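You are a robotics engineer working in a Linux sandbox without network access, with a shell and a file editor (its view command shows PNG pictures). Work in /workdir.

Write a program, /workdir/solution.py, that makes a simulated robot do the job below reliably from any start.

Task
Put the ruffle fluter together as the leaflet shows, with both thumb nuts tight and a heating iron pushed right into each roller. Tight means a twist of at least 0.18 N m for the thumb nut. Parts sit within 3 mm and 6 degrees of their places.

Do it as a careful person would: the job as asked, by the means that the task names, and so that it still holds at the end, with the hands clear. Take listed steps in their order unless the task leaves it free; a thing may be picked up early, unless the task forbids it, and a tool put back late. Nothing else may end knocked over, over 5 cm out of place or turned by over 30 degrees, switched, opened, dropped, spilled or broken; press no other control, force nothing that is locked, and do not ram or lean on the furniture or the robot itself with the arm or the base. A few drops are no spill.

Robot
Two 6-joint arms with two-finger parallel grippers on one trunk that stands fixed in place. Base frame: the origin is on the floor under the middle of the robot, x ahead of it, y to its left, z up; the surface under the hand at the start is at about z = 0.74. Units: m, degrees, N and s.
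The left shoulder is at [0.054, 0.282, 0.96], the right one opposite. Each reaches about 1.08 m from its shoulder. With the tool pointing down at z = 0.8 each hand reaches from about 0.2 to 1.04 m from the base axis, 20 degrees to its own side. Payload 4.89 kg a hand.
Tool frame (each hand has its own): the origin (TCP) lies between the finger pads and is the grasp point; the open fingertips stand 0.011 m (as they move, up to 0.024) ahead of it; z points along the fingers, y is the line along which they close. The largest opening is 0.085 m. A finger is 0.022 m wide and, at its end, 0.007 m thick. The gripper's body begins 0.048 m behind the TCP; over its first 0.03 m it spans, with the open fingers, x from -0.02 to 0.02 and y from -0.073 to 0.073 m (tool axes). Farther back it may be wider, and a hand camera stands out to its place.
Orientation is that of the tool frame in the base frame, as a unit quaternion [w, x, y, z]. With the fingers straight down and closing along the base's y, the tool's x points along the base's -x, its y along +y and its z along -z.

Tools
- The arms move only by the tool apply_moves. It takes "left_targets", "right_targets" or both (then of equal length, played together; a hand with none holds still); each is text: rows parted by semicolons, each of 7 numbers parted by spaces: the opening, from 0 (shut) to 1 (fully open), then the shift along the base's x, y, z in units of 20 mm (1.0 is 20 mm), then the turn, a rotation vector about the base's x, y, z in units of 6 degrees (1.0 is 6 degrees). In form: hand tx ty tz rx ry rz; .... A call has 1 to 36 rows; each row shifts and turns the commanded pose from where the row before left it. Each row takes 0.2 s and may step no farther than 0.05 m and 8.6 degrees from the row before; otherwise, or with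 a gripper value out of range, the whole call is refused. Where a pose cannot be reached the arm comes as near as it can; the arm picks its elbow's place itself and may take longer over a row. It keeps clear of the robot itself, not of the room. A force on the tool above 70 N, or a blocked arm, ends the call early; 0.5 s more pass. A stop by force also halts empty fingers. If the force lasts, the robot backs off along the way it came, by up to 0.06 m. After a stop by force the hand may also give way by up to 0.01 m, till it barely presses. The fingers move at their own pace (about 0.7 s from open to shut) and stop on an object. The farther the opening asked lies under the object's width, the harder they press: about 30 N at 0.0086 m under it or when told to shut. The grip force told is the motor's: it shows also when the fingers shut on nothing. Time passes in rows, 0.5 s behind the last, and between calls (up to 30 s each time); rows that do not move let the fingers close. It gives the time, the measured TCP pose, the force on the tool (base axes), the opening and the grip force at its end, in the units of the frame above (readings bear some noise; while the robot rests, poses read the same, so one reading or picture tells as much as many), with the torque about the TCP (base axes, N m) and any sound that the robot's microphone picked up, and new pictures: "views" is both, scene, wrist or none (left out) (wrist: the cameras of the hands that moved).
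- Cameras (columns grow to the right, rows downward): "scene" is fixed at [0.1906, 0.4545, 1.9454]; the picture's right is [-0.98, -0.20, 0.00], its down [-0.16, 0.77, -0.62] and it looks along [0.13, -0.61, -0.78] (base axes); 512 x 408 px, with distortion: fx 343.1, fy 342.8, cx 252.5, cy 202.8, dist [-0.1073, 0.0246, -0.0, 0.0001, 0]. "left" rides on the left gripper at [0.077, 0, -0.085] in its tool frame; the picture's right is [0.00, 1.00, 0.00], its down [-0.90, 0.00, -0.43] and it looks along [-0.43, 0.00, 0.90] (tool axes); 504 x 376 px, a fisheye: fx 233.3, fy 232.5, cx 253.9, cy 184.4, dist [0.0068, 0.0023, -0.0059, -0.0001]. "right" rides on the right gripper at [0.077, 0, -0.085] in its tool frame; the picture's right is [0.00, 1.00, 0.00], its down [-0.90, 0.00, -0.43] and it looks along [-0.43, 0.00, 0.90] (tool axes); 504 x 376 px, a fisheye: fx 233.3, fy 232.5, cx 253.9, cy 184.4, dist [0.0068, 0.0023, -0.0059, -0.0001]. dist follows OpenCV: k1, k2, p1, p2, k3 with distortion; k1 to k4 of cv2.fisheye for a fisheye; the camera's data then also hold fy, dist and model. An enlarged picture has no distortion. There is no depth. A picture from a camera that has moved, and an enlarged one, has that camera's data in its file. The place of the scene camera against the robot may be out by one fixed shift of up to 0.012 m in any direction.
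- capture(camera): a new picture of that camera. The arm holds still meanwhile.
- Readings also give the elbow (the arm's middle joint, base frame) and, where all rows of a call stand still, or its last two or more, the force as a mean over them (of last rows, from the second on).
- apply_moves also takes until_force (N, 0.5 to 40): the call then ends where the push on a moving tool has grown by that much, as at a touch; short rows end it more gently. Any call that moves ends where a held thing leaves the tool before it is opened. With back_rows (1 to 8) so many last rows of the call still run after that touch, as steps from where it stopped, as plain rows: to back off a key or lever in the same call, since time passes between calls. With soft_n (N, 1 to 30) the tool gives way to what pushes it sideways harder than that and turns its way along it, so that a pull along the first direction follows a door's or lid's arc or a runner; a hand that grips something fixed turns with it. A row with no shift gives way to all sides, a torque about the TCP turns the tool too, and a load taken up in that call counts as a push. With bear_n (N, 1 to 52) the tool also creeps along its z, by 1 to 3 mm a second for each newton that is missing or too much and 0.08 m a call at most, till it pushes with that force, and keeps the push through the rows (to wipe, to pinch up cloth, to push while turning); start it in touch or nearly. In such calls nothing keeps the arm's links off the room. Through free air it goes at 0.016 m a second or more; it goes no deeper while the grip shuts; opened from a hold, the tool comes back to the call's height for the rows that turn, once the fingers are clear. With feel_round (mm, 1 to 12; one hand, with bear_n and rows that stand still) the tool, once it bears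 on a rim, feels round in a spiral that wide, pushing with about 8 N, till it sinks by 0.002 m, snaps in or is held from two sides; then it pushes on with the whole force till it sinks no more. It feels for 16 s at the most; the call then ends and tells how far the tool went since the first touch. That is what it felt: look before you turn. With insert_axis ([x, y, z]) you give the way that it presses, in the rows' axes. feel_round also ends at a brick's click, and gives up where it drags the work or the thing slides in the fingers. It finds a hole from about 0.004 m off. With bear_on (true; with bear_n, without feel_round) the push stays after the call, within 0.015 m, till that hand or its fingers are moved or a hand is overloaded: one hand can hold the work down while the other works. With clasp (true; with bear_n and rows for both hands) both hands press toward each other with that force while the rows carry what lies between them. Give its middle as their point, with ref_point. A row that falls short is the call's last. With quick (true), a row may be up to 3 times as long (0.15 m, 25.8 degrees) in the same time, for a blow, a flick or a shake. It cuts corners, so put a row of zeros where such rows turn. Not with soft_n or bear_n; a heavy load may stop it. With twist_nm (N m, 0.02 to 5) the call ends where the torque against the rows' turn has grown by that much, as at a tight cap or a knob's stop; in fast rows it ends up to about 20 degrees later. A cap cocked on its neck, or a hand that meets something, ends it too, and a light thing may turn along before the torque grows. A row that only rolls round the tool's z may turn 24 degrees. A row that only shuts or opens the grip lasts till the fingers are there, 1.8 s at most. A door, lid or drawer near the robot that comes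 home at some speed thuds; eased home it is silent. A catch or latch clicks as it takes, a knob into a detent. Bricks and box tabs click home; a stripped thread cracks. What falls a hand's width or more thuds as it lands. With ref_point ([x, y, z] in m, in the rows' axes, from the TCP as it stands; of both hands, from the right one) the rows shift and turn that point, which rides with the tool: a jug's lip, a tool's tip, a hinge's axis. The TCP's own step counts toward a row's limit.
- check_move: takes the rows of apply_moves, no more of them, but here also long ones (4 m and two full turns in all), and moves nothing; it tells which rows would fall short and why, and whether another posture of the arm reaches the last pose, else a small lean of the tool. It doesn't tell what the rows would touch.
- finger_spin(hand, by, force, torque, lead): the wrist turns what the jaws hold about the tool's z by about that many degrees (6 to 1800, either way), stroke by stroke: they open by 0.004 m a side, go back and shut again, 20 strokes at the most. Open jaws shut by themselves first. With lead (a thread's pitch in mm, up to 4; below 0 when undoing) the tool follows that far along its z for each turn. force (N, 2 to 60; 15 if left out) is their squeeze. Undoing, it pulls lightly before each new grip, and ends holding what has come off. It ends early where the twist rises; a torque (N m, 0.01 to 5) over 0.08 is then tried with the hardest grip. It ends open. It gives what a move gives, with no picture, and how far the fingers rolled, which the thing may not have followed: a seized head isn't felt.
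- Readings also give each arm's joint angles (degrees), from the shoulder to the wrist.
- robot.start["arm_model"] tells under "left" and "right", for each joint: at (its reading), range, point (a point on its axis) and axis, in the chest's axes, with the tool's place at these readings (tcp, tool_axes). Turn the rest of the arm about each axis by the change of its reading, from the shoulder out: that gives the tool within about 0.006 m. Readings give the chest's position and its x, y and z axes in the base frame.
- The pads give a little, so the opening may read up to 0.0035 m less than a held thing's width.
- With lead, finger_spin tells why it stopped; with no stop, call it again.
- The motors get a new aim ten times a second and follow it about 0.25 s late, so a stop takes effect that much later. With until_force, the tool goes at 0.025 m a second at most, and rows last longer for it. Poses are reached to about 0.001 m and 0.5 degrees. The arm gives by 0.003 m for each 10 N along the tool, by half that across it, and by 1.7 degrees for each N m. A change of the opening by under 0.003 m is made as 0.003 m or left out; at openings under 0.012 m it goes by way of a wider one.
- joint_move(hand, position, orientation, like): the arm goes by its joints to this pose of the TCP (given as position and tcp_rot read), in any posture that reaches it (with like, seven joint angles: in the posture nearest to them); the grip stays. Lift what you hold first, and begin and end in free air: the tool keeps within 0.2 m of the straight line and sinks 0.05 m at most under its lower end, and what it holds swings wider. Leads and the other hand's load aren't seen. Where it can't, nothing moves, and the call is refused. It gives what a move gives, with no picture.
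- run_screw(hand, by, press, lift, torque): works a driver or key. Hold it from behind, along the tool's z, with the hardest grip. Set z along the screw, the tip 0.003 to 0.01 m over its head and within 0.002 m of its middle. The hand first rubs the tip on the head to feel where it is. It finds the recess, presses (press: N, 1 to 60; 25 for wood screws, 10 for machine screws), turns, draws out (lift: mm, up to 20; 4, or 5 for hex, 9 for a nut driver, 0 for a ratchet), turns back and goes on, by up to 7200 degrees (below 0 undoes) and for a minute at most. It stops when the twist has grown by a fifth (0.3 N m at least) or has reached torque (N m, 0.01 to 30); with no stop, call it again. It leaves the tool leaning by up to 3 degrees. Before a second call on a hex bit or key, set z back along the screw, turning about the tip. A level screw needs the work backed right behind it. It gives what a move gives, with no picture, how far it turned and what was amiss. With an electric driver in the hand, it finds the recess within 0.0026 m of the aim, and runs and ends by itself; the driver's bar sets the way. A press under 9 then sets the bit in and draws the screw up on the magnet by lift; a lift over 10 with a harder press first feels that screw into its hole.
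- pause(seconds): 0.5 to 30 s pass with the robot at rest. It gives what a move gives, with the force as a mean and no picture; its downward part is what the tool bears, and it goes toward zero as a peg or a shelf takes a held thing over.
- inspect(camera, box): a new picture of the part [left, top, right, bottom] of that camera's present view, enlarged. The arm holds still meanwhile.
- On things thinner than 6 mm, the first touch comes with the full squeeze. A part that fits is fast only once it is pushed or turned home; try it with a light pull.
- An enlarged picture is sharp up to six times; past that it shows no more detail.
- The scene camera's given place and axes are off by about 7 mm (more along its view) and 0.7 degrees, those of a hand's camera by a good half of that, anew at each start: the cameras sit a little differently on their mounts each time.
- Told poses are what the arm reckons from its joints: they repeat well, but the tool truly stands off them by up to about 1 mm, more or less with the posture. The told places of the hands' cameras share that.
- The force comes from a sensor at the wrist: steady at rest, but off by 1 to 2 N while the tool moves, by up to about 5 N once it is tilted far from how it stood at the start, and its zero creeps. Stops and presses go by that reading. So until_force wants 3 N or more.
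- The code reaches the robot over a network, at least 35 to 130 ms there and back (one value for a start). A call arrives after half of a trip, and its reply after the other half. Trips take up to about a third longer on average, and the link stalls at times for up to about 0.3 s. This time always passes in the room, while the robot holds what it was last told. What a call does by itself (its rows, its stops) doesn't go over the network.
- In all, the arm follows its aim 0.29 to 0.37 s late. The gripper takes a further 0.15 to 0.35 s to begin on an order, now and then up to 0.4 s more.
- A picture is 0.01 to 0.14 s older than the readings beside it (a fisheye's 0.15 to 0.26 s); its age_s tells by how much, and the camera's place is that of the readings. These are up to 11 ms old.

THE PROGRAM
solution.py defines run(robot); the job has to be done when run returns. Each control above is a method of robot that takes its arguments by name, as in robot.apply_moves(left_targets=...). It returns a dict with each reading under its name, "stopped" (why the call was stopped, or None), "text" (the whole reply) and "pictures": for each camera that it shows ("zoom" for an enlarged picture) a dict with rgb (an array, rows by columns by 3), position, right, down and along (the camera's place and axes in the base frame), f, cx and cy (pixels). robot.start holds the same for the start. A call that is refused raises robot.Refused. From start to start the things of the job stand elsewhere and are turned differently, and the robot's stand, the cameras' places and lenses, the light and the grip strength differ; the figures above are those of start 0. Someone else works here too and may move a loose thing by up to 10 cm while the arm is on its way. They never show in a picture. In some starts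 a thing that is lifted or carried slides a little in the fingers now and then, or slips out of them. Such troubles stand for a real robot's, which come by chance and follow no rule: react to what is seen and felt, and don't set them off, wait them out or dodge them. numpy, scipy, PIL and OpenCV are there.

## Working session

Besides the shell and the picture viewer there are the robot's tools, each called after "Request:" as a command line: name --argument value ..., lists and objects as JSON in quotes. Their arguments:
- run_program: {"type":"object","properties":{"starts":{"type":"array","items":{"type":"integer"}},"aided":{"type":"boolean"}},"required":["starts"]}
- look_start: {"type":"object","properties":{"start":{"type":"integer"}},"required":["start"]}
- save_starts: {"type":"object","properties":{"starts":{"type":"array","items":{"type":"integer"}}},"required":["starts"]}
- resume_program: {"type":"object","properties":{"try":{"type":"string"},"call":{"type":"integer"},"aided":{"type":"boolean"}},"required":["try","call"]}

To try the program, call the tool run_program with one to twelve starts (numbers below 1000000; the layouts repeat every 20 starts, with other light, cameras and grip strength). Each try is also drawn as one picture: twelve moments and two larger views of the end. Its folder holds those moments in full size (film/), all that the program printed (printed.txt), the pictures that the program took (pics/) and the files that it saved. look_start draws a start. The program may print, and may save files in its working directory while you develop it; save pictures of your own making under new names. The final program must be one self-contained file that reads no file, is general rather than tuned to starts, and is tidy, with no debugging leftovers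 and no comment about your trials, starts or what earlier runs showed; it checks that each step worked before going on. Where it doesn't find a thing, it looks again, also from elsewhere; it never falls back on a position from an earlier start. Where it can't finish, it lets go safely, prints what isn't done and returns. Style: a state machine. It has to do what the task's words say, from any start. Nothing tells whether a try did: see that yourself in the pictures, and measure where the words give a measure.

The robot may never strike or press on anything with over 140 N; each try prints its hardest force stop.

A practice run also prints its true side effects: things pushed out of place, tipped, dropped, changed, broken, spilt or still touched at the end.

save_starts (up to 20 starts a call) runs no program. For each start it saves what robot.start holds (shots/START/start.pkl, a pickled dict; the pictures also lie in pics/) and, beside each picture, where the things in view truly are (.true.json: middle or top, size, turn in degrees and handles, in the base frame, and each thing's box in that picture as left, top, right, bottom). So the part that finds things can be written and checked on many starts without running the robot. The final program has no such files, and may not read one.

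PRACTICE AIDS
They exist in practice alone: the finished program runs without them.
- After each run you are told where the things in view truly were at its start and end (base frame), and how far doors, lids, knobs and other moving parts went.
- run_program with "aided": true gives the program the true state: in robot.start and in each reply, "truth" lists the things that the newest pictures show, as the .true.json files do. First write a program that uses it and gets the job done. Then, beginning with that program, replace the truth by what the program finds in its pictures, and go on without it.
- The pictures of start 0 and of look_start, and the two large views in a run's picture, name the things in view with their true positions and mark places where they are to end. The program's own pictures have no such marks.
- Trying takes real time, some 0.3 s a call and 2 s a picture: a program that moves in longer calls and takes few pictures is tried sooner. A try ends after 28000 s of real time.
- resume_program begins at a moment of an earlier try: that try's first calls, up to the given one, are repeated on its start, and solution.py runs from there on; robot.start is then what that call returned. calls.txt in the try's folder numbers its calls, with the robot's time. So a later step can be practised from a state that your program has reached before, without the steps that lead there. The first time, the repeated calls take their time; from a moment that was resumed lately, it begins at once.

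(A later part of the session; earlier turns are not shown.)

```bash
cd /workdir && cat src/e_arm.py src/f_scene.py
```

```text
# ---------------------------------------------------------------- arms

DOWN = np.diag([-1.0, 1.0, -1.0])


def tool_axes(yaw, lean):
    """Fingers down, turned by yaw (degrees) and then leant by the rotation vector `lean`."""
    return Rotation.from_rotvec(lean).as_matrix() @ turn(Z, yaw)[:3, :3] @ DOWN


class Arm:
    """One arm with its gripper and camera."""

    LONGEST, SHORTEST, OFFSET, WRIST, HAND = 0.812, 0.2, 0.134, 0.1, 0.242

    def __init__(self, robot, side):
        self.robot, self.side = robot, side
        self.sign = 1 if side == "left" else -1
        self.base = np.add(robot.start["chest position"], robot.start["arm_model"][side]["point"][0])
        self.home = make_pose(DOWN, (0.42, self.sign * 0.58, 1.1))
        self.lens = robot.start["pictures"][side]
        self.sight = Sight()
        self.told_camera = CAMERA
        self.asked = FULL_OPENING
        self.still = False
        self.read(robot.start)

    def read(self, reply):
        w, x, y, z = reply[self.side + "_tcp_rot"]
        self.told = make_pose(Rotation.from_quat([x, y, z, w]).as_matrix(), reply[self.side + "_position"])
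        self.opening = reply[self.side + "_grip_width"]
        return reply

    @property
    def pose(self):
        return moved(self.told, self.sight.offset)

    def linkage(self, pose):
        """The middles of the two inner wrist joints, and the roll and bend (degrees), at a tool pose."""
        outer = pose[:3, 3] - self.HAND * pose[:3, 2]
        pan = np.radians(self.bearing(outer))
        across = np.array([-np.sin(pan), np.cos(pan), 0])
        forward = unit(np.cross(pose[:3, 2], across))
        middle = outer - self.WRIST * forward
        roll = np.degrees(np.arctan2(pose[:3, 1] @ forward, -pose[:3, 0] @ forward))
        return middle, middle + self.sign * self.OFFSET * across, roll, angle_between(pose[:3, 2], across) - 90

    def slack(self, pose):
        """How far (m) the pose lies inside the arm's range; negative if outside."""
        _, inner, roll, bend = self.linkage(pose)
        span = np.linalg.norm(inner - self.base)
        return min(self.LONGEST - span, span - self.SHORTEST, (170 - abs(roll)) * 2 * MM, (65 - abs(bend)) * 2 * MM)

    def bodies(self, pose, opening):
        """The gripper and the wrist at a tool pose."""
        return [(gripper_shape(round(min(opening, FULL_OPENING) / MM)), pose),
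                *((joint_shape(), shift(*joint)) for joint in self.linkage(pose)[:2])]

    def bearing(self, place):
        """The direction (degrees) in which the arm stretches to that place."""
        out = (np.asarray(place) - self.base)[:2]
        return heading(out) + self.sign * np.degrees(np.arcsin(min(1, self.OFFSET / np.linalg.norm(out))))

    def yaw_and_lean(self, pose):
        lean = unit(np.cross(-Z, pose[:3, 2])) * np.radians(angle_between(-Z, pose[:3, 2]))
        yaw = heading(-Rotation.from_rotvec(-lean).apply(pose[:3, 0]))
        roll = self.linkage(pose)[2]
        near = self.bearing(pose[:3, 3] - self.HAND * pose[:3, 2]) - roll
        return near + (yaw - near + 180) % 360 - 180, lean

    def way(self, start, end, step):
        """Poses from start to end on a straight line, turning so that the wrist stays in its range."""
        (yaw0, lean0), (yaw1, lean1) = self.yaw_and_lean(start), self.yaw_and_lean(end)
        degrees = abs(yaw1 - yaw0) + np.degrees(np.linalg.norm(lean1 - lean0))
        n = int(max(gap(start, end)[0] / step, degrees / 8)) + 1
        return [make_pose(tool_axes(yaw0 + s * (yaw1 - yaw0), lean0 + s * (lean1 - lean0)),
                          start[:3, 3] + s * (end[:3, 3] - start[:3, 3])) for s in np.arange(1, n + 1) / n]

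    def play(self, poses, **options):
        """Runs through the poses. Gives the reason if the robot stopped on the way."""
        rows, last = [], self.pose
        for pose in poses:
            spin = Rotation.from_matrix(pose[:3, :3] @ last[:3, :3].T).as_rotvec(degrees=True)
            row = (self.asked / FULL_OPENING, *(pose[:3, 3] - last[:3, 3]) / 0.02, *spin / 6)
            rows.append(" ".join(f"{v:.5f}" for v in row))
            last = pose
        self.still = False
        for first in range(0, len(rows), 36):
            targets = {self.side + "_targets": ";".join(rows[first:first + 36])}
            stopped = self.read(self.robot.apply_moves(**targets, **options))["stopped"]
            if stopped:
                return stopped
        return None

    def move(self, *waypoints, step=0.04, **options):
        poses, last = [], self.pose
        for waypoint in waypoints:
            poses += self.way(last, waypoint, step)
            last = waypoint
        return self.play(poses, **options)

    def go(self, *waypoints, step=0.04):
        """A move through free air."""
        stopped = self.move(*waypoints, step=step)
        if not stopped and gap(self.pose, waypoints[-1])[0] > 5 * MM:
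            stopped = self.move(waypoints[-1], step=step)
        if stopped:
            raise Trouble(f"the {self.side} hand was stopped: {stopped}")
        if gap(self.pose, waypoints[-1])[0] > 8 * MM:
            raise Trouble(f"the {self.side} hand fell short of its aim")

    def feel(self, pose, force):
        """A slow move that ends at a touch. Gives the reason if it ended early."""
        return self.move(pose, step=5 * MM, until_force=force)

    def wriggle(self, way):
        """Presses along that way and feels round until the held part sinks in."""
        self.play([self.pose] * 2, bear_n=10, feel_round=2, insert_axis=[float(v) for v in way])

    def spin(self, torque, pitch):
        """Screws on what lies between the fingers, for a minute at most. Gives whether the torque was reached."""
        reply = self.read(self.robot.finger_spin(hand=self.side, by=1800, torque=torque, lead=pitch))
        self.asked, self.still = self.opening, False
        return "rose to the torque" in (reply["stopped"] or "")

    def trim(self, pose, within=0.4 * MM):
        """Goes to a pose close by and takes out the small error that the joints' friction leaves."""
        for _ in range(4):
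            distance, angle = gap(self.pose, pose)
            if distance < within and angle < 0.3:
                return
            self.go(pose, step=0.01)

    def set_opening(self, opening):
        self.asked = float(np.clip(opening, 0, FULL_OPENING))
        self.play([self.pose] * 3)

    def rest(self):
        if not self.still:
            self.read(self.robot.pause(seconds=0.6))
            self.still = True

    def camera(self, pose):
        return pose @ self.told_camera @ self.sight.mount

    def look(self, points, margin):
        """An enlarged picture of the points and of what lies within that margin of them."""
        self.rest()
        local = carry(inverse(self.camera(self.pose)), np.reshape(points, (-1, 3)))
        rays = np.arccos(unit(local)[:, 2:]) * unit(local[:, :2])
        spread = np.arctan(margin / np.linalg.norm(local, axis=1, keepdims=True))
        low, high = self.lens["f"] * (rays - spread).min(0), self.lens["f"] * (rays + spread).max(0)
        centre, half = (self.lens["cx"], self.lens["cy"]) + (low + high) / 2, max(42, (high - low).max() / 2)
        size = np.array(self.lens["rgb"].shape[1::-1])
        centre = np.clip(centre, 40, size - 40)
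        box = np.r_[np.maximum(centre - half, 0), np.minimum(centre + half, size)]
        reply = self.robot.inspect(camera=self.side, box=[int(round(v)) for v in box])
        view = View(reply["pictures"]["zoom"], self.sight)
        self.told_camera = make_pose(CAMERA[:3, :3], carry(inverse(self.told), view.told[:3, 3]))
        view.gripper = gripper_shape(round(self.opening / MM), True), self.pose
        return view

    def viewpoint(self, point, distance, slant, azimuth=0):
        """The tool pose from which the camera sees the point from that distance, clear of the fingers,
        on a ray that leaves the vertical by `slant`, towards `azimuth` off the arm's own bearing."""
        facing = turn(Z, self.bearing(point) + azimuth)
        axes = (facing @ turn(Y, 9.5 - slant))[:3, :3] @ DOWN
        return make_pose(axes, point - distance * carry(facing @ turn(Y, -slant), -Z) - axes @ CAMERA[:3, 3])


# ---------------------------------------------------------------- what is on the table

@dataclass(eq=False)
class Thing:
    kind: Kind
    pose: np.ndarray
    quality: float = 1.0    # how well the pictures bore it out

    @property
    def body(self):
        return self.kind.shape, self.pose

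    @property
    def middle(self):
        return carry(self.pose, self.kind.shape.middle)

    @property
    def hull(self):
        return carry(self.pose, self.kind.shape.hull)

    def distance(self, other, most):
        return separation(*self.body, *other.body, most)


class Ground:
    """A map of the table: where it is free, and how high the unknown things on it may stand."""

    CORNER, CELLS, CELL = np.array([0.2, -0.62]), (200, 250), 5 * MM
    STEEPNESS = (1.75, 3.5)

    def __init__(self, views, level, bodies, earlier=None):
        self.level = level
        steps = np.moveaxis(np.indices(self.CELLS), 0, -1)
        self.places = np.dstack([self.CORNER + steps * self.CELL, np.full(self.CELLS, level)])
        seen, bare, explained = np.zeros((3, *self.CELLS), np.uint8)
        for view in views:
            pixels = view.project(self.places)
            inside = view.inside(pixels)
            columns, rows = np.round(pixels[inside]).astype(int).T
            seen[inside] |= 1 - view.silhouette([view.gripper], 6)[rows, columns]
            bare[inside] |= view.bare(level)[rows, columns]
            explained[inside] |= view.silhouette(bodies, 10)[rows, columns]
        if earlier:
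            bare |= earlier.free & (seen == 0)
        free = cv2.morphologyEx(bare | explained, cv2.MORPH_CLOSE, np.ones((2, 2), np.uint8))
        pieces = cv2.connectedComponents(cv2.morphologyEx(free, cv2.MORPH_OPEN, disc(1)), connectivity=4)[1]
        self.free = pieces == np.bincount(pieces[pieces > 0], minlength=2).argmax()
        self.depths = distance_transform_edt(~self.free, self.CELL)
        table = self.places[self.free & (bare > 0)]
        rise = distance_transform_edt(~self.free, np.multiply(self.STEEPNESS, self.CELL))
        on_or_beyond = self.outline(np.vstack([table, table + X]))
        self.heights = np.where(on_or_beyond & ~self.free, np.minimum(rise + 5 * MM, 0.24), 0)

    def cells(self, points):
        cells = np.round((points[:, :2] - self.CORNER) / self.CELL).astype(np.int32)
        return np.clip(cells, 0, np.subtract(self.CELLS, 1)).astype(np.int32)

    def outline(self, points):
        """The cells within the convex hull of the points."""
        hull = cv2.convexHull(np.ascontiguousarray(self.cells(points)[:, ::-1]))
        return cv2.fillConvexPoly(np.zeros(self.CELLS, np.uint8), hull, 1) > 0

    def depth(self, point):
        """How far a point is from where the table is free."""
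        return self.depths[tuple(self.cells(point[None])[0])]

    def clearance(self, points):
        """The table's level is well known, so that a small gap to it counts for more."""
        heights = self.heights[tuple(self.cells(points).T)]
        above = points[:, 2] - self.level
        return np.where(heights > 0, (above - heights) / 2, 2 * above).min()


class Scene:
    """What is known of the table and the things on it."""

    def __init__(self):
        self.frame = self.rack = self.ground = self.workplace = None
        self.steps, self.loose, self.fitted = leaflet_steps(), [], {}

    @property
    def undone(self):
        return [step for step in self.steps if step not in self.fitted]

    def lacks(self, kind):
        """Whether fewer parts of the kind are known than are still needed."""
        return sum(thing.kind is kind for thing in self.loose) < sum(step.kind is kind for step in self.undone)

    def in_fluter(self, thing):
        """The thing's pose in the fluter's axes."""
        return inverse(self.frame.pose) @ thing.pose

    def on_the_way(self, step):
        """The loose parts that are in the step's place or on their way into it."""
        return [thing for thing in self.loose if thing.kind is step.kind
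                and any(variant.is_under_way(self.in_fluter(thing)) for variant in step.variants())]

    def has_room(self, thing):
        """Whether no known thing takes up the same place. An iron may lie in a roller's bore."""
        core = carry(thing.pose, (thing.kind.shape.ribs + thing.kind.shape.middle) / 2)
        passed = (RACK, CRANK, PLAIN) if thing.kind is IRON else (RACK,)
        return all(other.kind.shape.distance(carry(inverse(other.pose), core), MM) > -2 * MM
                   and other.distance(thing, MM) > -4 * MM for other in self.things() if other.kind not in passed)

    @property
    def level(self):
        return self.frame.pose[2, 3] if self.frame else 0.74

    def things(self, without=None):
        return [thing for thing in (self.frame, self.rack, *self.fitted.values(), *self.loose)
                if thing and thing is not without]

    def bodies(self, without=None):
        return [thing.body for thing in self.things(without)]

    def clearance(self, bodies, most, without=None):
        """The bodies' least distance from anything, if it is under `most`."""
        room = most
        for shape, pose in bodies if self.ground else ():
            room = min(room, self.ground.clearance(carry(pose, shape.ribs)))
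            for other in self.bodies(without):
                if room > 0:
                    room = min(room, separation(shape, pose, *other, room))
        return room

    def free_spots(self, thing):
        """Places on the table for the thing, among the other parts; the roomy and near ones first."""
        ground, free = self.ground, self.ground.free.copy()
        for other in self.things(without=thing):
            free &= ~ground.outline(other.hull)
        room = distance_transform_edt(free, ground.CELL) - thing.kind.shape.radius
        off_frame = np.linalg.norm(ground.places - self.frame.middle, axis=2)
        merit = (np.minimum(room, 0.06) + 0.3 * np.minimum(off_frame, 0.2)
                 - 0.05 * np.linalg.norm(ground.places - thing.middle, axis=2)
                 - 0.3 * np.maximum(np.linalg.norm(ground.places - (0.58, 0, self.level), axis=2), 0.2))
        left = self.workplace & (room > 10 * MM)
        while left.any():
            spot = ground.places[left][merit[left].argmax()]
            left &= np.linalg.norm(ground.places - spot, axis=2) > 0.08
            yield spot


class Hands:
    """The two arms. Only one of them is out over the table at a time."""

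    def __init__(self, robot, scene):
        self.arms = [Arm(robot, side) for side in ("right", "left")]
        self.scene = scene

    def route(self, arm, goal, load):
        """Up, across and down, no higher than is needed to pass over everything."""
        def clear(pose):
            bodies = arm.bodies(pose, max(arm.opening, arm.asked)) + [(shape, pose @ grasp) for shape, grasp in load]
            return self.scene.clearance(bodies, 0.02) > 0.014

        def raised(pose):
            return next((above for above in (moved(pose, up * Z) for up in np.arange(0, 0.25, 0.012)) if clear(above)), pose)

        distance, angle = gap(arm.pose, goal)
        if distance < 0.012 and angle < 10:
            return [goal]
        ends = raised(arm.pose), raised(goal)
        for height in self.scene.level + np.arange(0.07, 0.37, 0.02):
            start, end = (at_height(pose, max(height, pose[2, 3])) for pose in ends)
            if all(clear(pose) for pose in arm.way(start, end, 0.02)):
                break
        return [start, end, goal]

    def travel(self, arm, goal, load=()):
        """Takes the hand to the goal. Its load is a list of shapes with their poses in the tool's axes."""
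        for other in self.arms:
            if other is not arm:
                self.park(other)
        arm.go(*self.route(arm, goal, load))

    def park(self, arm):
        if gap(arm.pose, arm.home)[0] > 0.02:
            arm.go(*self.route(arm, arm.home, ()))

    def look(self, arm, points, margin, without=None):
        view = arm.look(points, margin)
        view.hiders = [view.gripper, *self.scene.bodies(without)]
        return view

    def can_stand(self, arm, pose):
        return arm.slack(pose) > 0.01 and self.scene.clearance(arm.bodies(pose, FULL_OPENING), 0.03) > 0.025

    def look_from(self, stands, point, radius, without=None):
        """A picture from the first of the stands (arm, tool pose) that is within reach and clear."""
        for arm, pose in stands:
            if self.can_stand(arm, pose):
                self.travel(arm, pose)
                return self.look(arm, point, radius, without)
        raise Trouble("there is no place to look from")

    def look_about(self, arms, point, radius, distance, slant, azimuth):
        """A picture from that side (see Arm.viewpoint), or from as near to it as a hand gets."""
        changes = sorted(itertools.product(range(len(arms)), (0, 1, 2), range(0, 61 - slant, 5), (1, 0.7, 0.4, 0)),
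                         key=lambda c: 20 * c[0] + 12 * c[1] + c[2] + abs(azimuth) * (1 - c[3]) / 2)
        return self.look_from(((arms[k], arms[k].viewpoint(point, distance + 0.04 * farther, slant + more, azimuth * share))
                               for k, farther, more, share in changes), point, radius)

    def nearest_first(self, point):
        """The arms, the one that has the shorter way to the point first."""
        return sorted(self.arms, key=lambda arm: np.linalg.norm(arm.pose[:3, 3] - point))

    def looks_at(self, thing, distance, margin, ways):
        """Pictures from different sides, first from that which shows most of the thing and of where it
        is along those ways."""
        shape, others = thing.kind.shape, self.scene.bodies(without=thing)
        stands = []
        for (rank, arm), slant, azimuth in itertools.product(enumerate(self.nearest_first(thing.middle)),
                                                             (5, 20, 35, 50), range(-120, 121, 30)):
            pose = arm.viewpoint(thing.middle, distance, slant, azimuth)
            eye = arm.camera(pose)[:3, 3]
            points = carry(thing.pose, shape.outline(carry(inverse(thing.pose), eye))[0])[::3]
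            shown = (~hidden(points, eye, others)).sum()
            across = np.linalg.norm(np.cross(unit(eye - thing.middle), ways), axis=1).prod()
            stands.append((shown * across * 0.75 ** rank * (1 - abs(azimuth) / 900), arm, pose))
        stands, middle = [stand[1:] for stand in sorted(stands, key=lambda stand: -stand[0])], thing.middle
        while True:
            view = self.look_from(stands, middle, shape.radius + margin, without=thing)
            yield view
            stands = [(arm, pose) for arm, pose in stands
                      if angle_between(arm.camera(pose)[:3, 3] - middle, view.eye - middle) > 30]
```

```bash
cd /workdir && cat src/cc_kinds.py src/g_plan.py
```

```text
# ---------------------------------------------------------------- the parts and their order

@dataclass
class Grip:
    """A way to hold a part: the tool's pose in the part's axes."""
    tool: np.ndarray
    width: float
    cost: float = 0.0
    shape: Shape = None    # the part as it shows in this grip, if that differs from its own shape


@dataclass(eq=False)
class Kind:
    name: str
    shape: Shape
    tints: tuple
    ups: tuple = (Z,)             # the part's directions that can point up at rest
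    usual: int = 1                # so many of these are likely
    twins: tuple = (np.eye(4),)   # moves that leave the part as it was
    grips: tuple = ()
    untinted: Shape = None        # a piece of it that shows none of its tints

    def resting(self, up):
        """The part with that direction up, standing on the origin."""
        axis = np.cross(up, Z)
        pose = turn(axis if axis.any() else X, angle_between(up, Z)) @ shift(*-self.shape.middle)
        return moved(pose, (0, 0, -carry(pose, self.shape.hull)[:, 2].min()))


def grips_across(closings, width, centre, depths, cost=0.0, shape=None):
    """Grips that close along those directions and come from all round. `depths` tell how far the
    fingertips pass the centre, the firmest first."""
    grips = []
    for closing, angle, depth in itertools.product(closings, range(0, 360, 15), depths):
        approach = carry(turn(closing, angle), Z if abs(closing[2]) < 1e-6 else np.cross(X, closing))
        place = np.multiply(centre, MM) + approach * (depth * MM - tip_reach(width * MM))
        grips.append(Grip(make_pose(np.column_stack([np.cross(closing, approach), closing, approach]), place),
                          width * MM, cost + 0.4 * (depths[0] - depth), shape))
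    return grips


def all_round(axis, step=15):
    return [turn(axis, angle) for angle in range(0, 360, step)]


def radial(axis):
    return [carry(spin, Y) for spin in all_round(axis)]


def flips(middle, axes=(X, Y, Z)):
    """No move, and half turns about those axes through the middle."""
    return [np.eye(4), *(swung(np.eye(4), middle, axis, 180) for axis in axes)]


def slider_kind(name, tint, height, below, above, give=0.0):
    """`give` tells by how much (mm) the fingers squash it."""
    shape, alike = slider_shape(height, below, above), below == above
    grips = [grip for axis, width, cost in ((X, 18.8, 0), (Y, 31.9, 1), (Z, height, 2))
             for grip in grips_across((axis, -axis), width, (0, 0, height / 2), (4.5, 2, 0), cost,
                                      slider_shape(height, below, above, 1 - axis * give / width))]
    return Kind(name, shape, (tint,), ups=(Z, X, Y) if alike else (Z, -Z, X, Y), usual=1 if alike else 2,
                twins=flips(shape.middle, (X, Y, Z) if alike else (Z,)), grips=grips)


END_FOR_END = (np.eye(4), turn(Z, 180))
BARREL_GRIPS = grips_across(radial(X), 29, (0, 0, 0), (9, 6))

FRAME = Kind("frame", frame_shape(3), ("green",))
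RACK = Kind("rack", rack_shape(), ("table",))
HALF = slider_kind("half bearing", "copper", 16, False, True)
DOUBLE = slider_kind("double bearing", "grey", 30, True, True)
BUFFER = slider_kind("rubber buffer", "red", 14, False, False, give=0.85)
CRANK_ARM = Kind("crank", roller_shape(barrel=False, crank=True), ("green", "grey", "brown"))
CRANK = Kind("crank roller", roller_shape(crank=True), ("brass",), grips=BARREL_GRIPS)
PLAIN = Kind("plain roller", roller_shape(), ("brass",), grips=BARREL_GRIPS,
             twins=[flip @ spin for flip in END_FOR_END for spin in all_round(X)])
YOKE = Kind("yoke", yoke_shape(), ("green", "brass"), twins=END_FOR_END,
            grips=grips_across((Y, -Y), 14, (0, 0, 16.5), (5.5, 3.5)))
NUT = Kind("thumb nut", nut_shape(), ("brass",), ups=(Z, -Z, X), twins=all_round(Z),
           grips=grips_across(radial(Z), 25.4, (0, 0, 10), (5, 3)) + grips_across((Z, -Z), 16, (0, 0, 8), (5, 2), cost=2))
FEED = Kind("feed block", feed_shape(), ("brown", "grey", "brass"), ups=(Z, Y, X, -Z), twins=END_FOR_END,
            grips=grips_across((X, -X), 71.8, (0, 0, 27), (0, -4, -8))
            + grips_across((Y, -Y), 29.8, (0, 0, 27), (0, -4, -8), cost=1))
# An iron is best held so that the camera looks along it from behind the handle.
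IRON = Kind("heating iron", iron_shape(), ("grey",), twins=all_round(X),
            untinted=iron_shape(with_rod=False),
            grips=[replace(grip, cost=grip.cost + (angle_between(grip.tool[:3, 0], -X) > 90) * 8
                           + abs(angle_between(grip.tool[:3, 2], X) - 60) / 3)
                   for grip in grips_across(radial(X), 13.9, (-14.5, 0, 0), (7, 4, 1.5), shape=iron_shape(tip_spacing=0.5))])


@dataclass(eq=False)
class Step:
    """A part and its place in the fluter's axes."""
    name: str
    kind: Kind
    place: np.ndarray
    lead_in: float            # how far before its place the part is lined up
    may_slide: float = 0.0    # how far before its place it may be let go
    way_in: np.ndarray = field(default_factory=lambda: -Z)
    screwed: bool = False
    centred: bool = False
    cost: float = 0.0         # what a move to this place leaves to be done

    def before(self, distance):
        return moved(self.place, -distance * self.way_in)

    def short_by(self, pose):
        """How far a part at that pose has yet to go."""
        return (self.place - pose)[:3, 3] @ self.way_in

    def is_under_way(self, pose):
        """Whether a part at that pose is in its place or on the way into it."""
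        distance, angle = gap(self.before(np.clip(self.short_by(pose), 0, self.lead_in - 5 * MM)), pose)
        return distance < 2.5 * MM and angle < 9

    def is_home(self, pose):
        distance, angle = gap(self.place, pose)
        return distance < 2.5 * MM and angle < 5

    def variants(self):
        return [replace(self, place=self.place @ twin) for twin in self.kind.twins]


def leaflet_steps():
    def at(x, y, z):
        return shift(x * MM, y * MM, z * MM)

    def pair(name, kind, y, z, lead_in, may_slide=0, spin=np.eye(4)):
        return [Step(f"{side} {name}", kind, at(x, y, z) @ spin, lead_in * MM, may_slide * MM, screwed=kind is NUT)
                for side, x in (("left", -FORK), ("right", FORK))]

    return [
        *pair("lower half bearing", HALF, 0, 34, 102, 34),
        Step("crank roller", CRANK, at(0, 0, 49.8), 25 * MM, centred=True),
        *pair("double bearing", DOUBLE, 0, 50, 86, 14),
        Step("plain roller", PLAIN, at(0, 0, 79.8), 25 * MM, centred=True),
        *pair("upper half bearing", HALF, 0, 96, 56, 18, turn(X, 180)),
        *pair("rubber buffer", BUFFER, 0, 96, 40, 6),
        Step("yoke", YOKE, at(0, 0, 110), 27 * MM),
        *pair("thumb nut", NUT, STUD, 117, 32),
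        Step("feed block", FEED, at(0, -45, 12), 26 * MM),
        Step("lower heating iron", IRON, at(-71.8, 0, 49.8), 108 * MM, way_in=X),
        Step("upper heating iron", IRON, at(-71.8, 0, 79.8), 108 * MM, way_in=X),
    ]


# ---------------------------------------------------------------- planning a move

HOVER = 35 * MM      # how far before a part the hand stops to look at it
LET_GO = 7 * MM      # how much the fingers open to let go
FREE_SPOT = "free spot"
IN_THE_OPEN = "in the open"


@dataclass
class Plan:
    arm: Arm
    thing: Thing
    grip: Grip
    opening: float      # of the fingers on their way to the part
    goal: Step
    stand_off: float    # how far before its place the part is let go
    cost: float


def tightness(room, slack):
    """The cost of little room round the hand and of little slack in the arm's reach."""
    if room < 2 * MM or slack < 4 * MM:
        return np.inf
    return 0.12 * max(0, 9 - room / MM) ** 2 + 0.08 * max(0, 40 - slack / MM)


class Planner:
    """Chooses a hand and a grip with which a part can be both taken and put in its place."""

    def __init__(self, hands):
        self.arms, self.scene = hands.arms, hands.scene

    def taking(self, arm, thing, grip):
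        """The cost of taking the thing by that grip, and the opening with which to come."""
        tool = thing.pose @ grip.tool
        way_in = [tool @ shift(z=-back) for back in (0, HOVER / 2, HOVER)]
        way_out = [moved(tool, up * Z) for up in (0, 0.02, 0.045, 0.09)]
        slack = min(arm.slack(pose) for pose in way_in + way_out)
        if np.isinf(tightness(1, slack)):
            return np.inf, 0
        room = self.scene.clearance([body for pose in way_out for body in arm.bodies(pose, grip.width)], 9 * MM, thing)
        options = []
        for spare in (12 * MM, 7 * MM):
            bodies = [body for pose in way_in for body in arm.bodies(pose, grip.width + spare)]
            own = separation(*bodies[0], *thing.body, 4 * MM) > 2.5 * MM
            options.append((tightness(own * self.scene.clearance(bodies, room, thing), slack) + (spare < 0.01) * 1.5,
                            grip.width + spare))
        return min(options)

    def putting(self, arm, thing, grip, goal):
        """The cost of putting the thing in that place by that grip, and the stand-off at which to let go."""
        frame = self.scene.frame.pose
        tool, back = frame @ goal.place @ grip.tool, -frame[:3, :3] @ goal.way_in
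        slack = min(arm.slack(pose) for pose in (tool, moved(tool, back * goal.lead_in + 0.05 * Z)))
        if goal.screwed:
            slack = min(slack, (100 - abs(arm.linkage(tool)[2])) * MM)
        offsets = [*np.arange(goal.lead_in, goal.may_slide + 2 * MM, -0.015), *np.arange(goal.may_slide, -MM / 2, -2 * MM)]
        options, room = [(np.inf, 0)], 9 * MM
        for offset in offsets:
            if np.isinf(tightness(room, slack)):
                break
            pose = moved(tool, back * offset)
            bodies = [arm.bodies(pose, grip.width)[0], *arm.bodies(pose, grip.width + LET_GO)]
            room = self.scene.clearance(bodies, room, thing)
            if offset < goal.may_slide + MM / 2:
                options.append((tightness(room, slack) + 0.2 * offset / MM, offset))
        return min(options)

    def plan(self, thing, goals, grips=None):
        """The cheapest way to bring the thing to one of the goals, or None."""
        grips = grips or thing.kind.grips
        tools = np.array([grip.tool for grip in grips])
        taken = thing.pose @ tools
        put = self.scene.frame.pose @ np.array([goal.place for goal in goals])[:, None] @ tools
        tilt_taken, tilt_put = (np.degrees(np.arccos(np.clip(-poses[..., 2, 2], -1, 1))) for poses in (taken, put))
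        least = ((tilt_taken / 25) ** 2 + (tilt_put / 25) ** 2 + [grip.cost for grip in grips]
                 + np.array([[goal.cost] for goal in goals]))
        least[(np.maximum(tilt_taken, tilt_put) > 62) | (tilt_put > [[3 if goal.screwed else 90] for goal in goals])] = np.inf
        takings, puttings, chosen = {}, {}, None
        for g, k in zip(*np.unravel_index(np.argsort(least, axis=None), least.shape)):
            if least[g, k] >= (chosen.cost - 0.3 if chosen else np.inf):
                break
            for arm in self.arms:
                if (arm, k) not in takings:
                    takings[arm, k] = self.taking(arm, thing, grips[k])
                cost, opening = takings[arm, k]
                cost += least[g, k]
                if cost < (chosen.cost if chosen else np.inf):
                    key = arm, grips[k].width, *np.round(put[g, k].ravel() / MM).astype(int)
                    if key not in puttings:
                        puttings[key] = self.putting(arm, thing, grips[k], goals[g])
                    extra, stand_off = puttings[key]
                    if cost + extra < (chosen.cost if chosen else np.inf):
                        chosen = Plan(arm, thing, grips[k], opening, goals[g], stand_off, cost + extra)
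        return chosen

    def places_for(self, step, thing):
        """The ways in which the thing may go into the step's place. The crank may hang askew at first."""
        begun = [variant for variant in step.variants() if variant.is_under_way(self.scene.in_fluter(thing))]
        if step.kind is CRANK and not begun:
            return [replace(step, place=step.place @ turn(X, roll), cost=abs(roll)) for roll in range(-180, 180, 15)]
        return begun[:1] or step.variants()

    def rests_for(self, kind, spot, step=None):
        """Ways to lay a part on a spot; cheapest are those that leave it the right way up for the step."""
        wanted = [(step.place @ twin)[2, :3] for twin in kind.twins] if step else kind.ups[:kind.usual]
        spins = all_round(X) if kind in (PLAIN, IRON) else [np.eye(4)]
        to_frame = inverse(self.scene.frame.pose)
        return [Step(FREE_SPOT, kind, to_frame @ lying_on(kind, up, self.scene.level, spot, yaw) @ spin, 30 * MM, 2 * MM,
                     cost=min(angle_between(up, good) for good in wanted) / 3)
                for up in kind.ups for yaw in range(0, 360, 45) for spin in spins]

    def rest_for_held(self, arm, thing, grip):
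        """A place on the table for a part that is already held by that grip, or None."""
        for spot in itertools.islice(self.scene.free_spots(thing), 3):
            rests = self.rests_for(thing.kind, spot)
            tilts = [angle_between(-Z, (rest.place @ grip.tool)[:3, 2]) for rest in rests]
            costs = {rest: rest.cost + (tilt / 25) ** 2 + self.putting(arm, thing, grip, rest)[0]
                     for rest, tilt in zip(rests, tilts) if tilt < min(tilts) + 30}
            if np.isfinite(min(costs.values())):
                return min(costs, key=costs.get)
        return None

    def set_aside(self, thing, step=None):
        for spot in itertools.islice(self.scene.free_spots(thing), 3):
            plan = self.plan(thing, self.rests_for(thing.kind, spot, step))
            if plan:
                return plan
        return None

    def draw_out(self, thing):
        """A plan to press the shut fingers on a thing that is too hemmed in to be gripped, and to drag it clear."""
        def room(by):
            there = Thing(thing.kind, moved(thing.pose, by + 2 * MM * Z))
            return min(there.distance(other, 0.02) for other in scene.things(without=thing))

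        scene, hull, goals = self.scene, thing.hull, []
        for way in (carry(spin, 0.04 * X) for spin in all_round(Z, 30)):
            free = scene.ground.depth(thing.middle + way) == 0
            if free and min(room(share * way) for share in (0.1, 0.25, 0.5, 0.75, 1)) > min(room(0 * way), MM) - MM / 2:
                outward = np.linalg.norm((thing.middle + way - scene.frame.middle)[:2])
                goals.append(Step(IN_THE_OPEN, thing.kind, inverse(scene.frame.pose) @ moved(thing.pose, way), 30 * MM,
                                  cost=(0.3 - outward - room(way)) / (3 * MM)))
        top = hull[hull[:, 2] > hull[:, 2].max() - 2 * MM].mean(0)
        presses = []
        for yaw, (lean, side) in itertools.product(range(0, 360, 30), ((0, 0), *itertools.product((12, 25, 40), range(0, 360, 45)))):
            axes = tool_axes(yaw, np.radians(lean) * carry(turn(Z, side), X))
            place = top + (5 + lean / 4) * MM * Z - tip_reach(0) * axes[:, 2]
            presses.append(Grip(inverse(thing.pose) @ make_pose(axes, place), 0))
        return goals and self.plan(thing, goals, presses)

    def next_move(self, step):
        """The next move towards the step: the step itself, or what makes way for it."""
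        def cheapest(plans):
            return min(filter(None, plans), key=lambda plan: plan.cost, default=None)

        scene = self.scene
        placed = Thing(step.kind, scene.frame.pose @ step.place)
        at_place = [thing for thing in scene.loose if thing.distance(placed, 0.03) < 0.015]
        parts = (scene.on_the_way(step) or [thing for thing in at_place if thing.kind is step.kind]
                 or [thing for thing in scene.loose if thing.kind is step.kind])
        if not parts:
            raise Trouble(f"no {step.kind.name} is to be seen")
        in_the_way = [thing for thing in at_place if thing.kind is not step.kind]
        neighbours = [other for other in scene.loose for part in parts
                      if other.kind is not step.kind and other.distance(part, 0.05) < 0.04]
        plan = (cheapest(map(self.set_aside, in_the_way)) or cheapest(map(self.draw_out, in_the_way))
                or cheapest(self.plan(part, self.places_for(step, part)) for part in parts)
                or cheapest(self.set_aside(part, step) for part in parts)
                or cheapest(map(self.set_aside, neighbours)) or cheapest(map(self.draw_out, parts)))
        if not plan:
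            raise Trouble(f"the {step.kind.name} cannot be taken where it lies")
        return plan
```

```bash
cd /workdir && cat src/ff_survey.py; cat lg.sh
```

```text
# ---------------------------------------------------------------- finding the parts

FLAT = (3, 3, 0, 0, 0, 6)    # leeway of a thing whose height and tilt are known
LYING = (3, 3, 0.5, 0.3, 0.3, 6)
ANYHOW = (4, 4, 8, 8, 8, 8)
MAYBE, LIKELY, SURE = 0.42, 0.5, 0.7    # quality of a find


def lying_on(kind, up, level, middle, yaw):
    return shift(middle[0], middle[1], level) @ turn(Z, yaw) @ kind.resting(up)


def all_yaws(kind, up, rough):
    if kind is NUT and up[2]:
        return [0]
    return np.arange(0, 360, np.degrees(2.2 * rough / kind.shape.radius))


def likeliest(things):
    return max(things, key=lambda thing: thing.quality)


def rated(views, kind, fit):
    """The fit as a thing. Its quality tells of its edges, its colour and how much of it shows."""
    shown = views[0].inside(views[0].project(carry(fit.pose, kind.shape.ribs))).mean()
    quality = 0.65 * fit.share + 0.35 * np.mean([view.stands_out(kind, fit.pose) for view in views])
    return Thing(kind, fit.pose, quality * min(1, 0.55 + shown / 2))


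def find(views, kind, *arguments, **options):
    return likeliest(rated(views, kind, fit) for fit in fits_from(views, kind.shape, *arguments, **options))


def in_fingers(view, shape, pose, tool, doubt):
    """Fits a held part, which may have sunk or turned between the pads. One picture tells little of
    depth, so that a slide is believed only if it fits better by `doubt`, and a level one by twice that."""
    closing, pads = tool[:3, 1], carry(tool, (0, 0, 0.015))
    level = unit(np.cross(Z, closing))
    down, step = np.cross(level, closing), np.degrees(2 * MM / np.linalg.norm(carry(pose, shape.hull) - pads, axis=1).max())
    pivot = {"axes": np.column_stack([level, closing, down]), "centre": pads}
    pose = refine([view], shape, pose, (0, 0.5, 0, 1, 0, 1), 2 * MM, **pivot)
    fit = best_fit([view], shape, [pose], (0, 0.5, 3, 1, 5, 1), rough=0.7 * MM, **pivot)
    for shifts, gain in (([0], doubt), ((-6, -3, 0, 3, 6), 2 * doubt)):
        starts = [moved(swung(pose, pads, closing, k * step), (x * level + z * down) * MM)
                  for k in range(-7, 8) for x in shifts for z in range(-4, 11, 2)]
        if fit.share + gain < 0.92:
            other = best_fit([view], shape, starts, (max(shifts), 0.5, 3, 1, 5, 1), rough=MM, tries=6, **pivot)
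            fit = other if other.share > fit.share + gain else fit
    return fit


def either_way(views, thing, leeway):
    """Fits a thing anew where it lies, or turned over if that fits clearly better."""
    shape = thing.kind.shape
    same, *turned = (best_fit(views, shape, [thing.pose @ flip], leeway, 8 * MM) for flip in flips(shape.middle))
    return best([same, *(fit for fit in turned if fit.share > same.share + 0.08)])


def shaken(views, thing):
    """Tries starts all round a thing's pose, as long as that gives a better one."""
    step = np.degrees(3 * MM / thing.kind.shape.radius)
    for _ in range(3):
        middle, across = thing.middle, np.cross(Z, thing.pose[:3, 0]) + 1e-6
        starts = [moved(swung(swung(thing.pose, middle, across, pitch * step), middle, Z, yaw * step), up * 4 * MM * Z)
                  for yaw in range(-2, 3) for pitch in range(-2, 3) for up in (-1, 0, 1)]
        last, thing = thing, likeliest([thing, find(views, thing.kind, starts, ANYHOW, 6 * MM, tries=8)])
        if thing.quality < last.quality + 0.02:
            break
    return thing


def with_crank(views, roller):
    """The roller as the crank roller, if a crank shows at one of its ends."""
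    for view in views:
        view.hiders.append(roller.body)
    starts = [roller.pose @ end @ spin for end in END_FOR_END for spin in all_round(X, 6)]
    crank = find(views, CRANK_ARM, starts, (1, 1, 1, 4, 1, 1), axes=roller.pose[:3, :3], tries=6)
    for view in views:
        view.hiders.pop()
    if crank.quality < MAYBE:
        return roller
    start = min(starts, key=lambda pose: gap(pose, crank.pose)[1])
    return Thing(CRANK, refine(views, CRANK.shape, start, (1, 1, 1, 4, 1, 1), 2 * MM, start[:3, :3]), roller.quality)


def search(view, kind, level, ups, known=(), ground=None):
    """Fits the kind, lying on that level, to each patch of its colour and about its size."""
    shape = kind.shape
    narrow, wide, long = np.sort(shape.size)
    slender, rough = long > 2 * wide, max(1.5 * MM, shape.radius / 25)
    for middle, direction, length, width in view.patches(kind.tints, level + shape.size[2] / 2, 2 * long, known):
        if length < 0.45 * long or width < 0.3 * narrow or ground and ground.depth(middle) > wide / 2 + 15 * MM:
            continue
        lengthwise = direction + np.array([[0, -3, 3], [180, 177, 183]])
        yield likeliest(find([view], kind, [lying_on(kind, up, level, middle, yaw) for yaw in yaws],
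                             LYING, abs(length - long) / 2 + 0.25 * wide, rough) for up in ups
                        for yaws in (lengthwise if slender and length > 1.8 * width else [all_yaws(kind, up, rough)]))


class Surveyor:
    """Looks over the table and enters what it finds in the scene."""

    # Each round looks from other places: the shift of the tiles, the slant and the azimuth.
    ROUNDS = (((0, 0), 5, 0), ((-0.06, 0.07), 15, 45), ((0.05, -0.07), 15, -45))

    def __init__(self, hands):
        self.hands, self.scene = hands, hands.scene
        self.rounds = 0

    def survey(self):
        """Finds all loose parts anew."""
        scene, again = self.scene, self.scene.workplace is not None
        views = self.take_tiles()
        if not scene.frame:
            self.measure_frame(views)
        scene.loose = []
        scene.ground = Ground(views, scene.level, scene.bodies(), scene.ground)
        kinds = (CRANK, PLAIN, YOKE, FEED, IRON, NUT, HALF, DOUBLE, BUFFER)
        for kind in kinds:
            self.take_in(kind, self.lying_as_usual(views, kind), trusted=kind not in (CRANK, PLAIN, IRON))
        self.find_rack(views)
        if again and any(map(scene.lacks, kinds)):
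            frame_views = self.circle_frame(self.hands.nearest_first(scene.frame.middle)[0])
            for kind in kinds:
                self.take_in(kind, self.fallen(views + frame_views, frame_views, kind))
        scene.ground = Ground(views, scene.level, scene.bodies(), scene.ground)
        if not again:
            scene.workplace = scene.ground.outline(np.vstack([thing.hull for thing in scene.things()]))

    def seek(self, kind, point):
        """Looks round a point for a part that has left it."""
        scene, point = self.scene, np.array([*point[:2], self.scene.level + 0.02])
        arms, frame_views = self.hands.nearest_first(point), []
        views = [self.hands.look_about(arms, point, 0.15, 0.38, *side) for side in ((5, 0), (25, 60), (25, -60))]
        self.take_in(kind, self.lying_as_usual(views, kind))
        if scene.lacks(kind) and np.linalg.norm(point - scene.frame.middle) < 0.2:
            frame_views = self.circle_frame(arms[0])
        self.take_in(kind, self.fallen(views + frame_views, frame_views, kind))

    def take_tiles(self):
        (dx, dy), slant, azimuth = self.ROUNDS[self.rounds % len(self.ROUNDS)]
        self.rounds += 1
        views = []
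        for arm, rows in zip(self.hands.arms, ((-0.31, -0.07), (0.41, 0.17))):
            own = []
            for x, y in (*((x, rows[0]) for x in (0.43, 0.67, 0.91)), *((x, rows[1]) for x in (0.91, 0.67, 0.43))):
                point = np.array([x + dx, y + dy, self.scene.level + 0.01])
                own.append(self.hands.look_about([arm], point, 0.15, 0.4, slant, azimuth))
            if arm.sight.table_colour is None:
                arm.sight.learn_colour(own)
            views += own
        return views

    def circle_frame(self, arm):
        sides = (0.26, 25, 90), (0.28, 5, 45), (0.26, 42, 0), (0.28, 5, -45), (0.26, 25, -90)
        return [self.hands.look_about([arm], self.scene.frame.middle, 0.115, *side) for side in sides]

    def measure_frame(self, views):
        """Finds the frame, and by it how each camera sits on its hand."""
        scene = self.scene
        found = [thing for view in views for thing in search(view, FRAME, scene.level, [Z])]
        if not found:
            raise Trouble("the frame is not to be seen")
        try:
            rough = likeliest(found).pose
            scene.frame = Thing(FRAME, shift(*rough[:2, 3], scene.level) @ turn(Z, heading(rough[:3, 0])))
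            scene.ground = Ground(views, scene.level, scene.bodies())
            poses = {}
            for arm in self.hands.nearest_first(scene.frame.middle):
                close_views = self.circle_frame(arm)
                for view in close_views:
                    view.hiders = [view.gripper]
                poses[arm] = calibrate(close_views, scene.frame.pose)
            scene.frame = Thing(FRAME, between(*poses.values(), 0.5))
            for arm, pose in poses.items():
                arm.sight.offset = (scene.frame.pose - pose)[:3, 3]
        except Trouble:
            scene.frame = None
            raise

    def on_levels(self, views, kind, levels, ups):
        """What may be a part of that kind that lies so high above the table, the best first."""
        scene, found = self.scene, []
        alike = [thing.body for thing in scene.things() if set(thing.kind.tints) & set(kind.tints)]
        for view, level in itertools.product(views, levels):
            view.hiders = [view.gripper, *scene.bodies()]
            found += search(view, PLAIN if kind is CRANK else kind, scene.level + level * MM, ups, alike, scene.ground)
        return sorted(found, key=lambda thing: -thing.quality)

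    def lying_as_usual(self, views, kind):
        yield from self.on_levels(views, kind, [{IRON: 27, PLAIN: 15, CRANK: 15}.get(kind, 0)], kind.ups[:kind.usual])

    def fallen(self, views, frame_views, kind):
        """What may be a part that is stuck on the way to its place, or lies any way up on the table or the plate."""
        scene, tilt = self.scene, np.degrees(5 * MM / kind.shape.radius)
        for view in frame_views:
            view.hiders = [view.gripper, *scene.bodies()]
        for step in [step for step in scene.undone if step.kind is kind][:2] if frame_views else ():
            starts = [scene.frame.pose @ swung(pose, carry(pose, kind.shape.middle), axis, k * tilt)
                      for pose in map(step.before, np.arange(0, step.lead_in, 4 * MM))
                      for axis, k in ((X, 0), *itertools.product((X, Y, Z), (-2, -1, 1, 2)))]
            yield find(frame_views, PLAIN if kind is CRANK else kind, starts, ANYHOW, rough=2 * MM, tries=8)
        yield from self.on_levels(views, kind, (0, 12), kind.ups)

    def take_in(self, kind, guesses, trusted=False):
        """Enters the guesses that prove true, until no part of the kind is lacking. Only a clear and
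        trusted find goes without a closer look."""
        scene, refuted = self.scene, []
        for guess in guesses if scene.lacks(kind) else ():
            if guess.quality < MAYBE or not scene.has_room(guess) or any(guess.distance(other, MM) < 0 for other in refuted):
                continue
            thing = guess if trusted and guess.quality > SURE else self.examine(guess)
            if thing.quality > LIKELY and scene.has_room(thing) and scene.lacks(thing.kind):
                scene.loose.append(thing)
            else:
                refuted.append(guess)
            if not scene.lacks(kind) or len(refuted) > 3:
                break

    def examine(self, guess):
        """Measures a thing close up, from above and from its side."""
        kind, level, middle = guess.kind, self.scene.level, guess.middle
        shape, slender = kind.shape, kind in (PLAIN, IRON)
        views = [next(self.hands.looks_at(guess, 0.2 + shape.radius / 2, 0.045 if slender else 0.02, ways))
                 for ways in ([X, Y] * 3, [Z] + [guess.pose[:3, 0]] * 3 * slender)]
        found = [find(views, kind, [guess.pose], ANYHOW, 6 * MM)]
        if slender:
            flat = likeliest(find(views[:1], kind, [swung(guess.pose, middle, Z, end + yaw) for yaw in np.arange(-9, 10, 1.5)],
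                                  (4, 4, 8, 0, 0, 4), 20 * MM, 2 * MM, tries=4) for end in (0, 180))
            middle, across = flat.middle, np.cross(Z, flat.pose[:3, 0])
            starts = [moved(swung(flat.pose, middle, across, pitch), (level + height * MM - middle[2]) * Z)
                      for height in range(5, 52, 4) for pitch in range(-12, 13, 3)]
            found.append(find(views, kind, starts, ANYHOW, 12 * MM, 2 * MM, tries=5))
        else:
            found += [find(views, kind, [lying_on(kind, up, level + z, middle, yaw) for yaw in all_yaws(kind, up, 1.5 * MM)
                                         for z in (0, 12 * MM)], ANYHOW, 10 * MM) for up in kind.ups]
        thing = shaken(views, rated(views, kind, either_way(views, likeliest(found), ANYHOW)))
        return with_crank(views, thing) if kind is PLAIN else thing

    def find_rack(self, views):
        """The rack has the table's colour; it is sought under the things that lie up in the air."""
        scene, starts = self.scene, [self.scene.rack.pose] if self.scene.rack else []
        for thing in scene.loose:
            if thing.kind in (PLAIN, CRANK, IRON) and thing.pose[2, 3] > scene.level + 0.03:
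                base = at_height(shift(*thing.pose[:3, 3]), scene.level) @ turn(Z, heading(thing.pose[:3, 0]))
                slots = ((51, 52.3), (51, 97.5)) if thing.kind is IRON else ((0, 0), (0, -60))
                starts += [base @ shift(x * MM) @ end @ shift(y=-y * MM) for x, y in slots for end in END_FOR_END]
        if starts:
            middle = np.median([start[:3, 3] for start in starts], axis=0)
            near = sorted(views, key=lambda view: np.linalg.norm(view.project(middle) - view.centre))[:3]
            for view in near:
                view.hiders = [view.gripper, *scene.bodies(without=scene.rack)]
            scene.rack = Thing(RACK, best_fit(near, RACK.shape, starts, FLAT, 8 * MM, 2 * MM).pose)


#!/bin/bash
# lg.sh RUN : compact log
grep -v "^PICK\|^CARRY\|^LINE_UP\|^INSERT\|^LET_GO\|^CHECK" $(ls -d /workdir/runs/*$1 | tail -1)/log.txt | sed 's/vs start//; s/grasp vs nominal (tool axes)/G/; s/; the commanded pose.*//; s/the force on the tool changed by as much as was asked/touch/; s/, / /g; s/-0\.0\b/0/g; s/\b0\.0\b/0/g'
```

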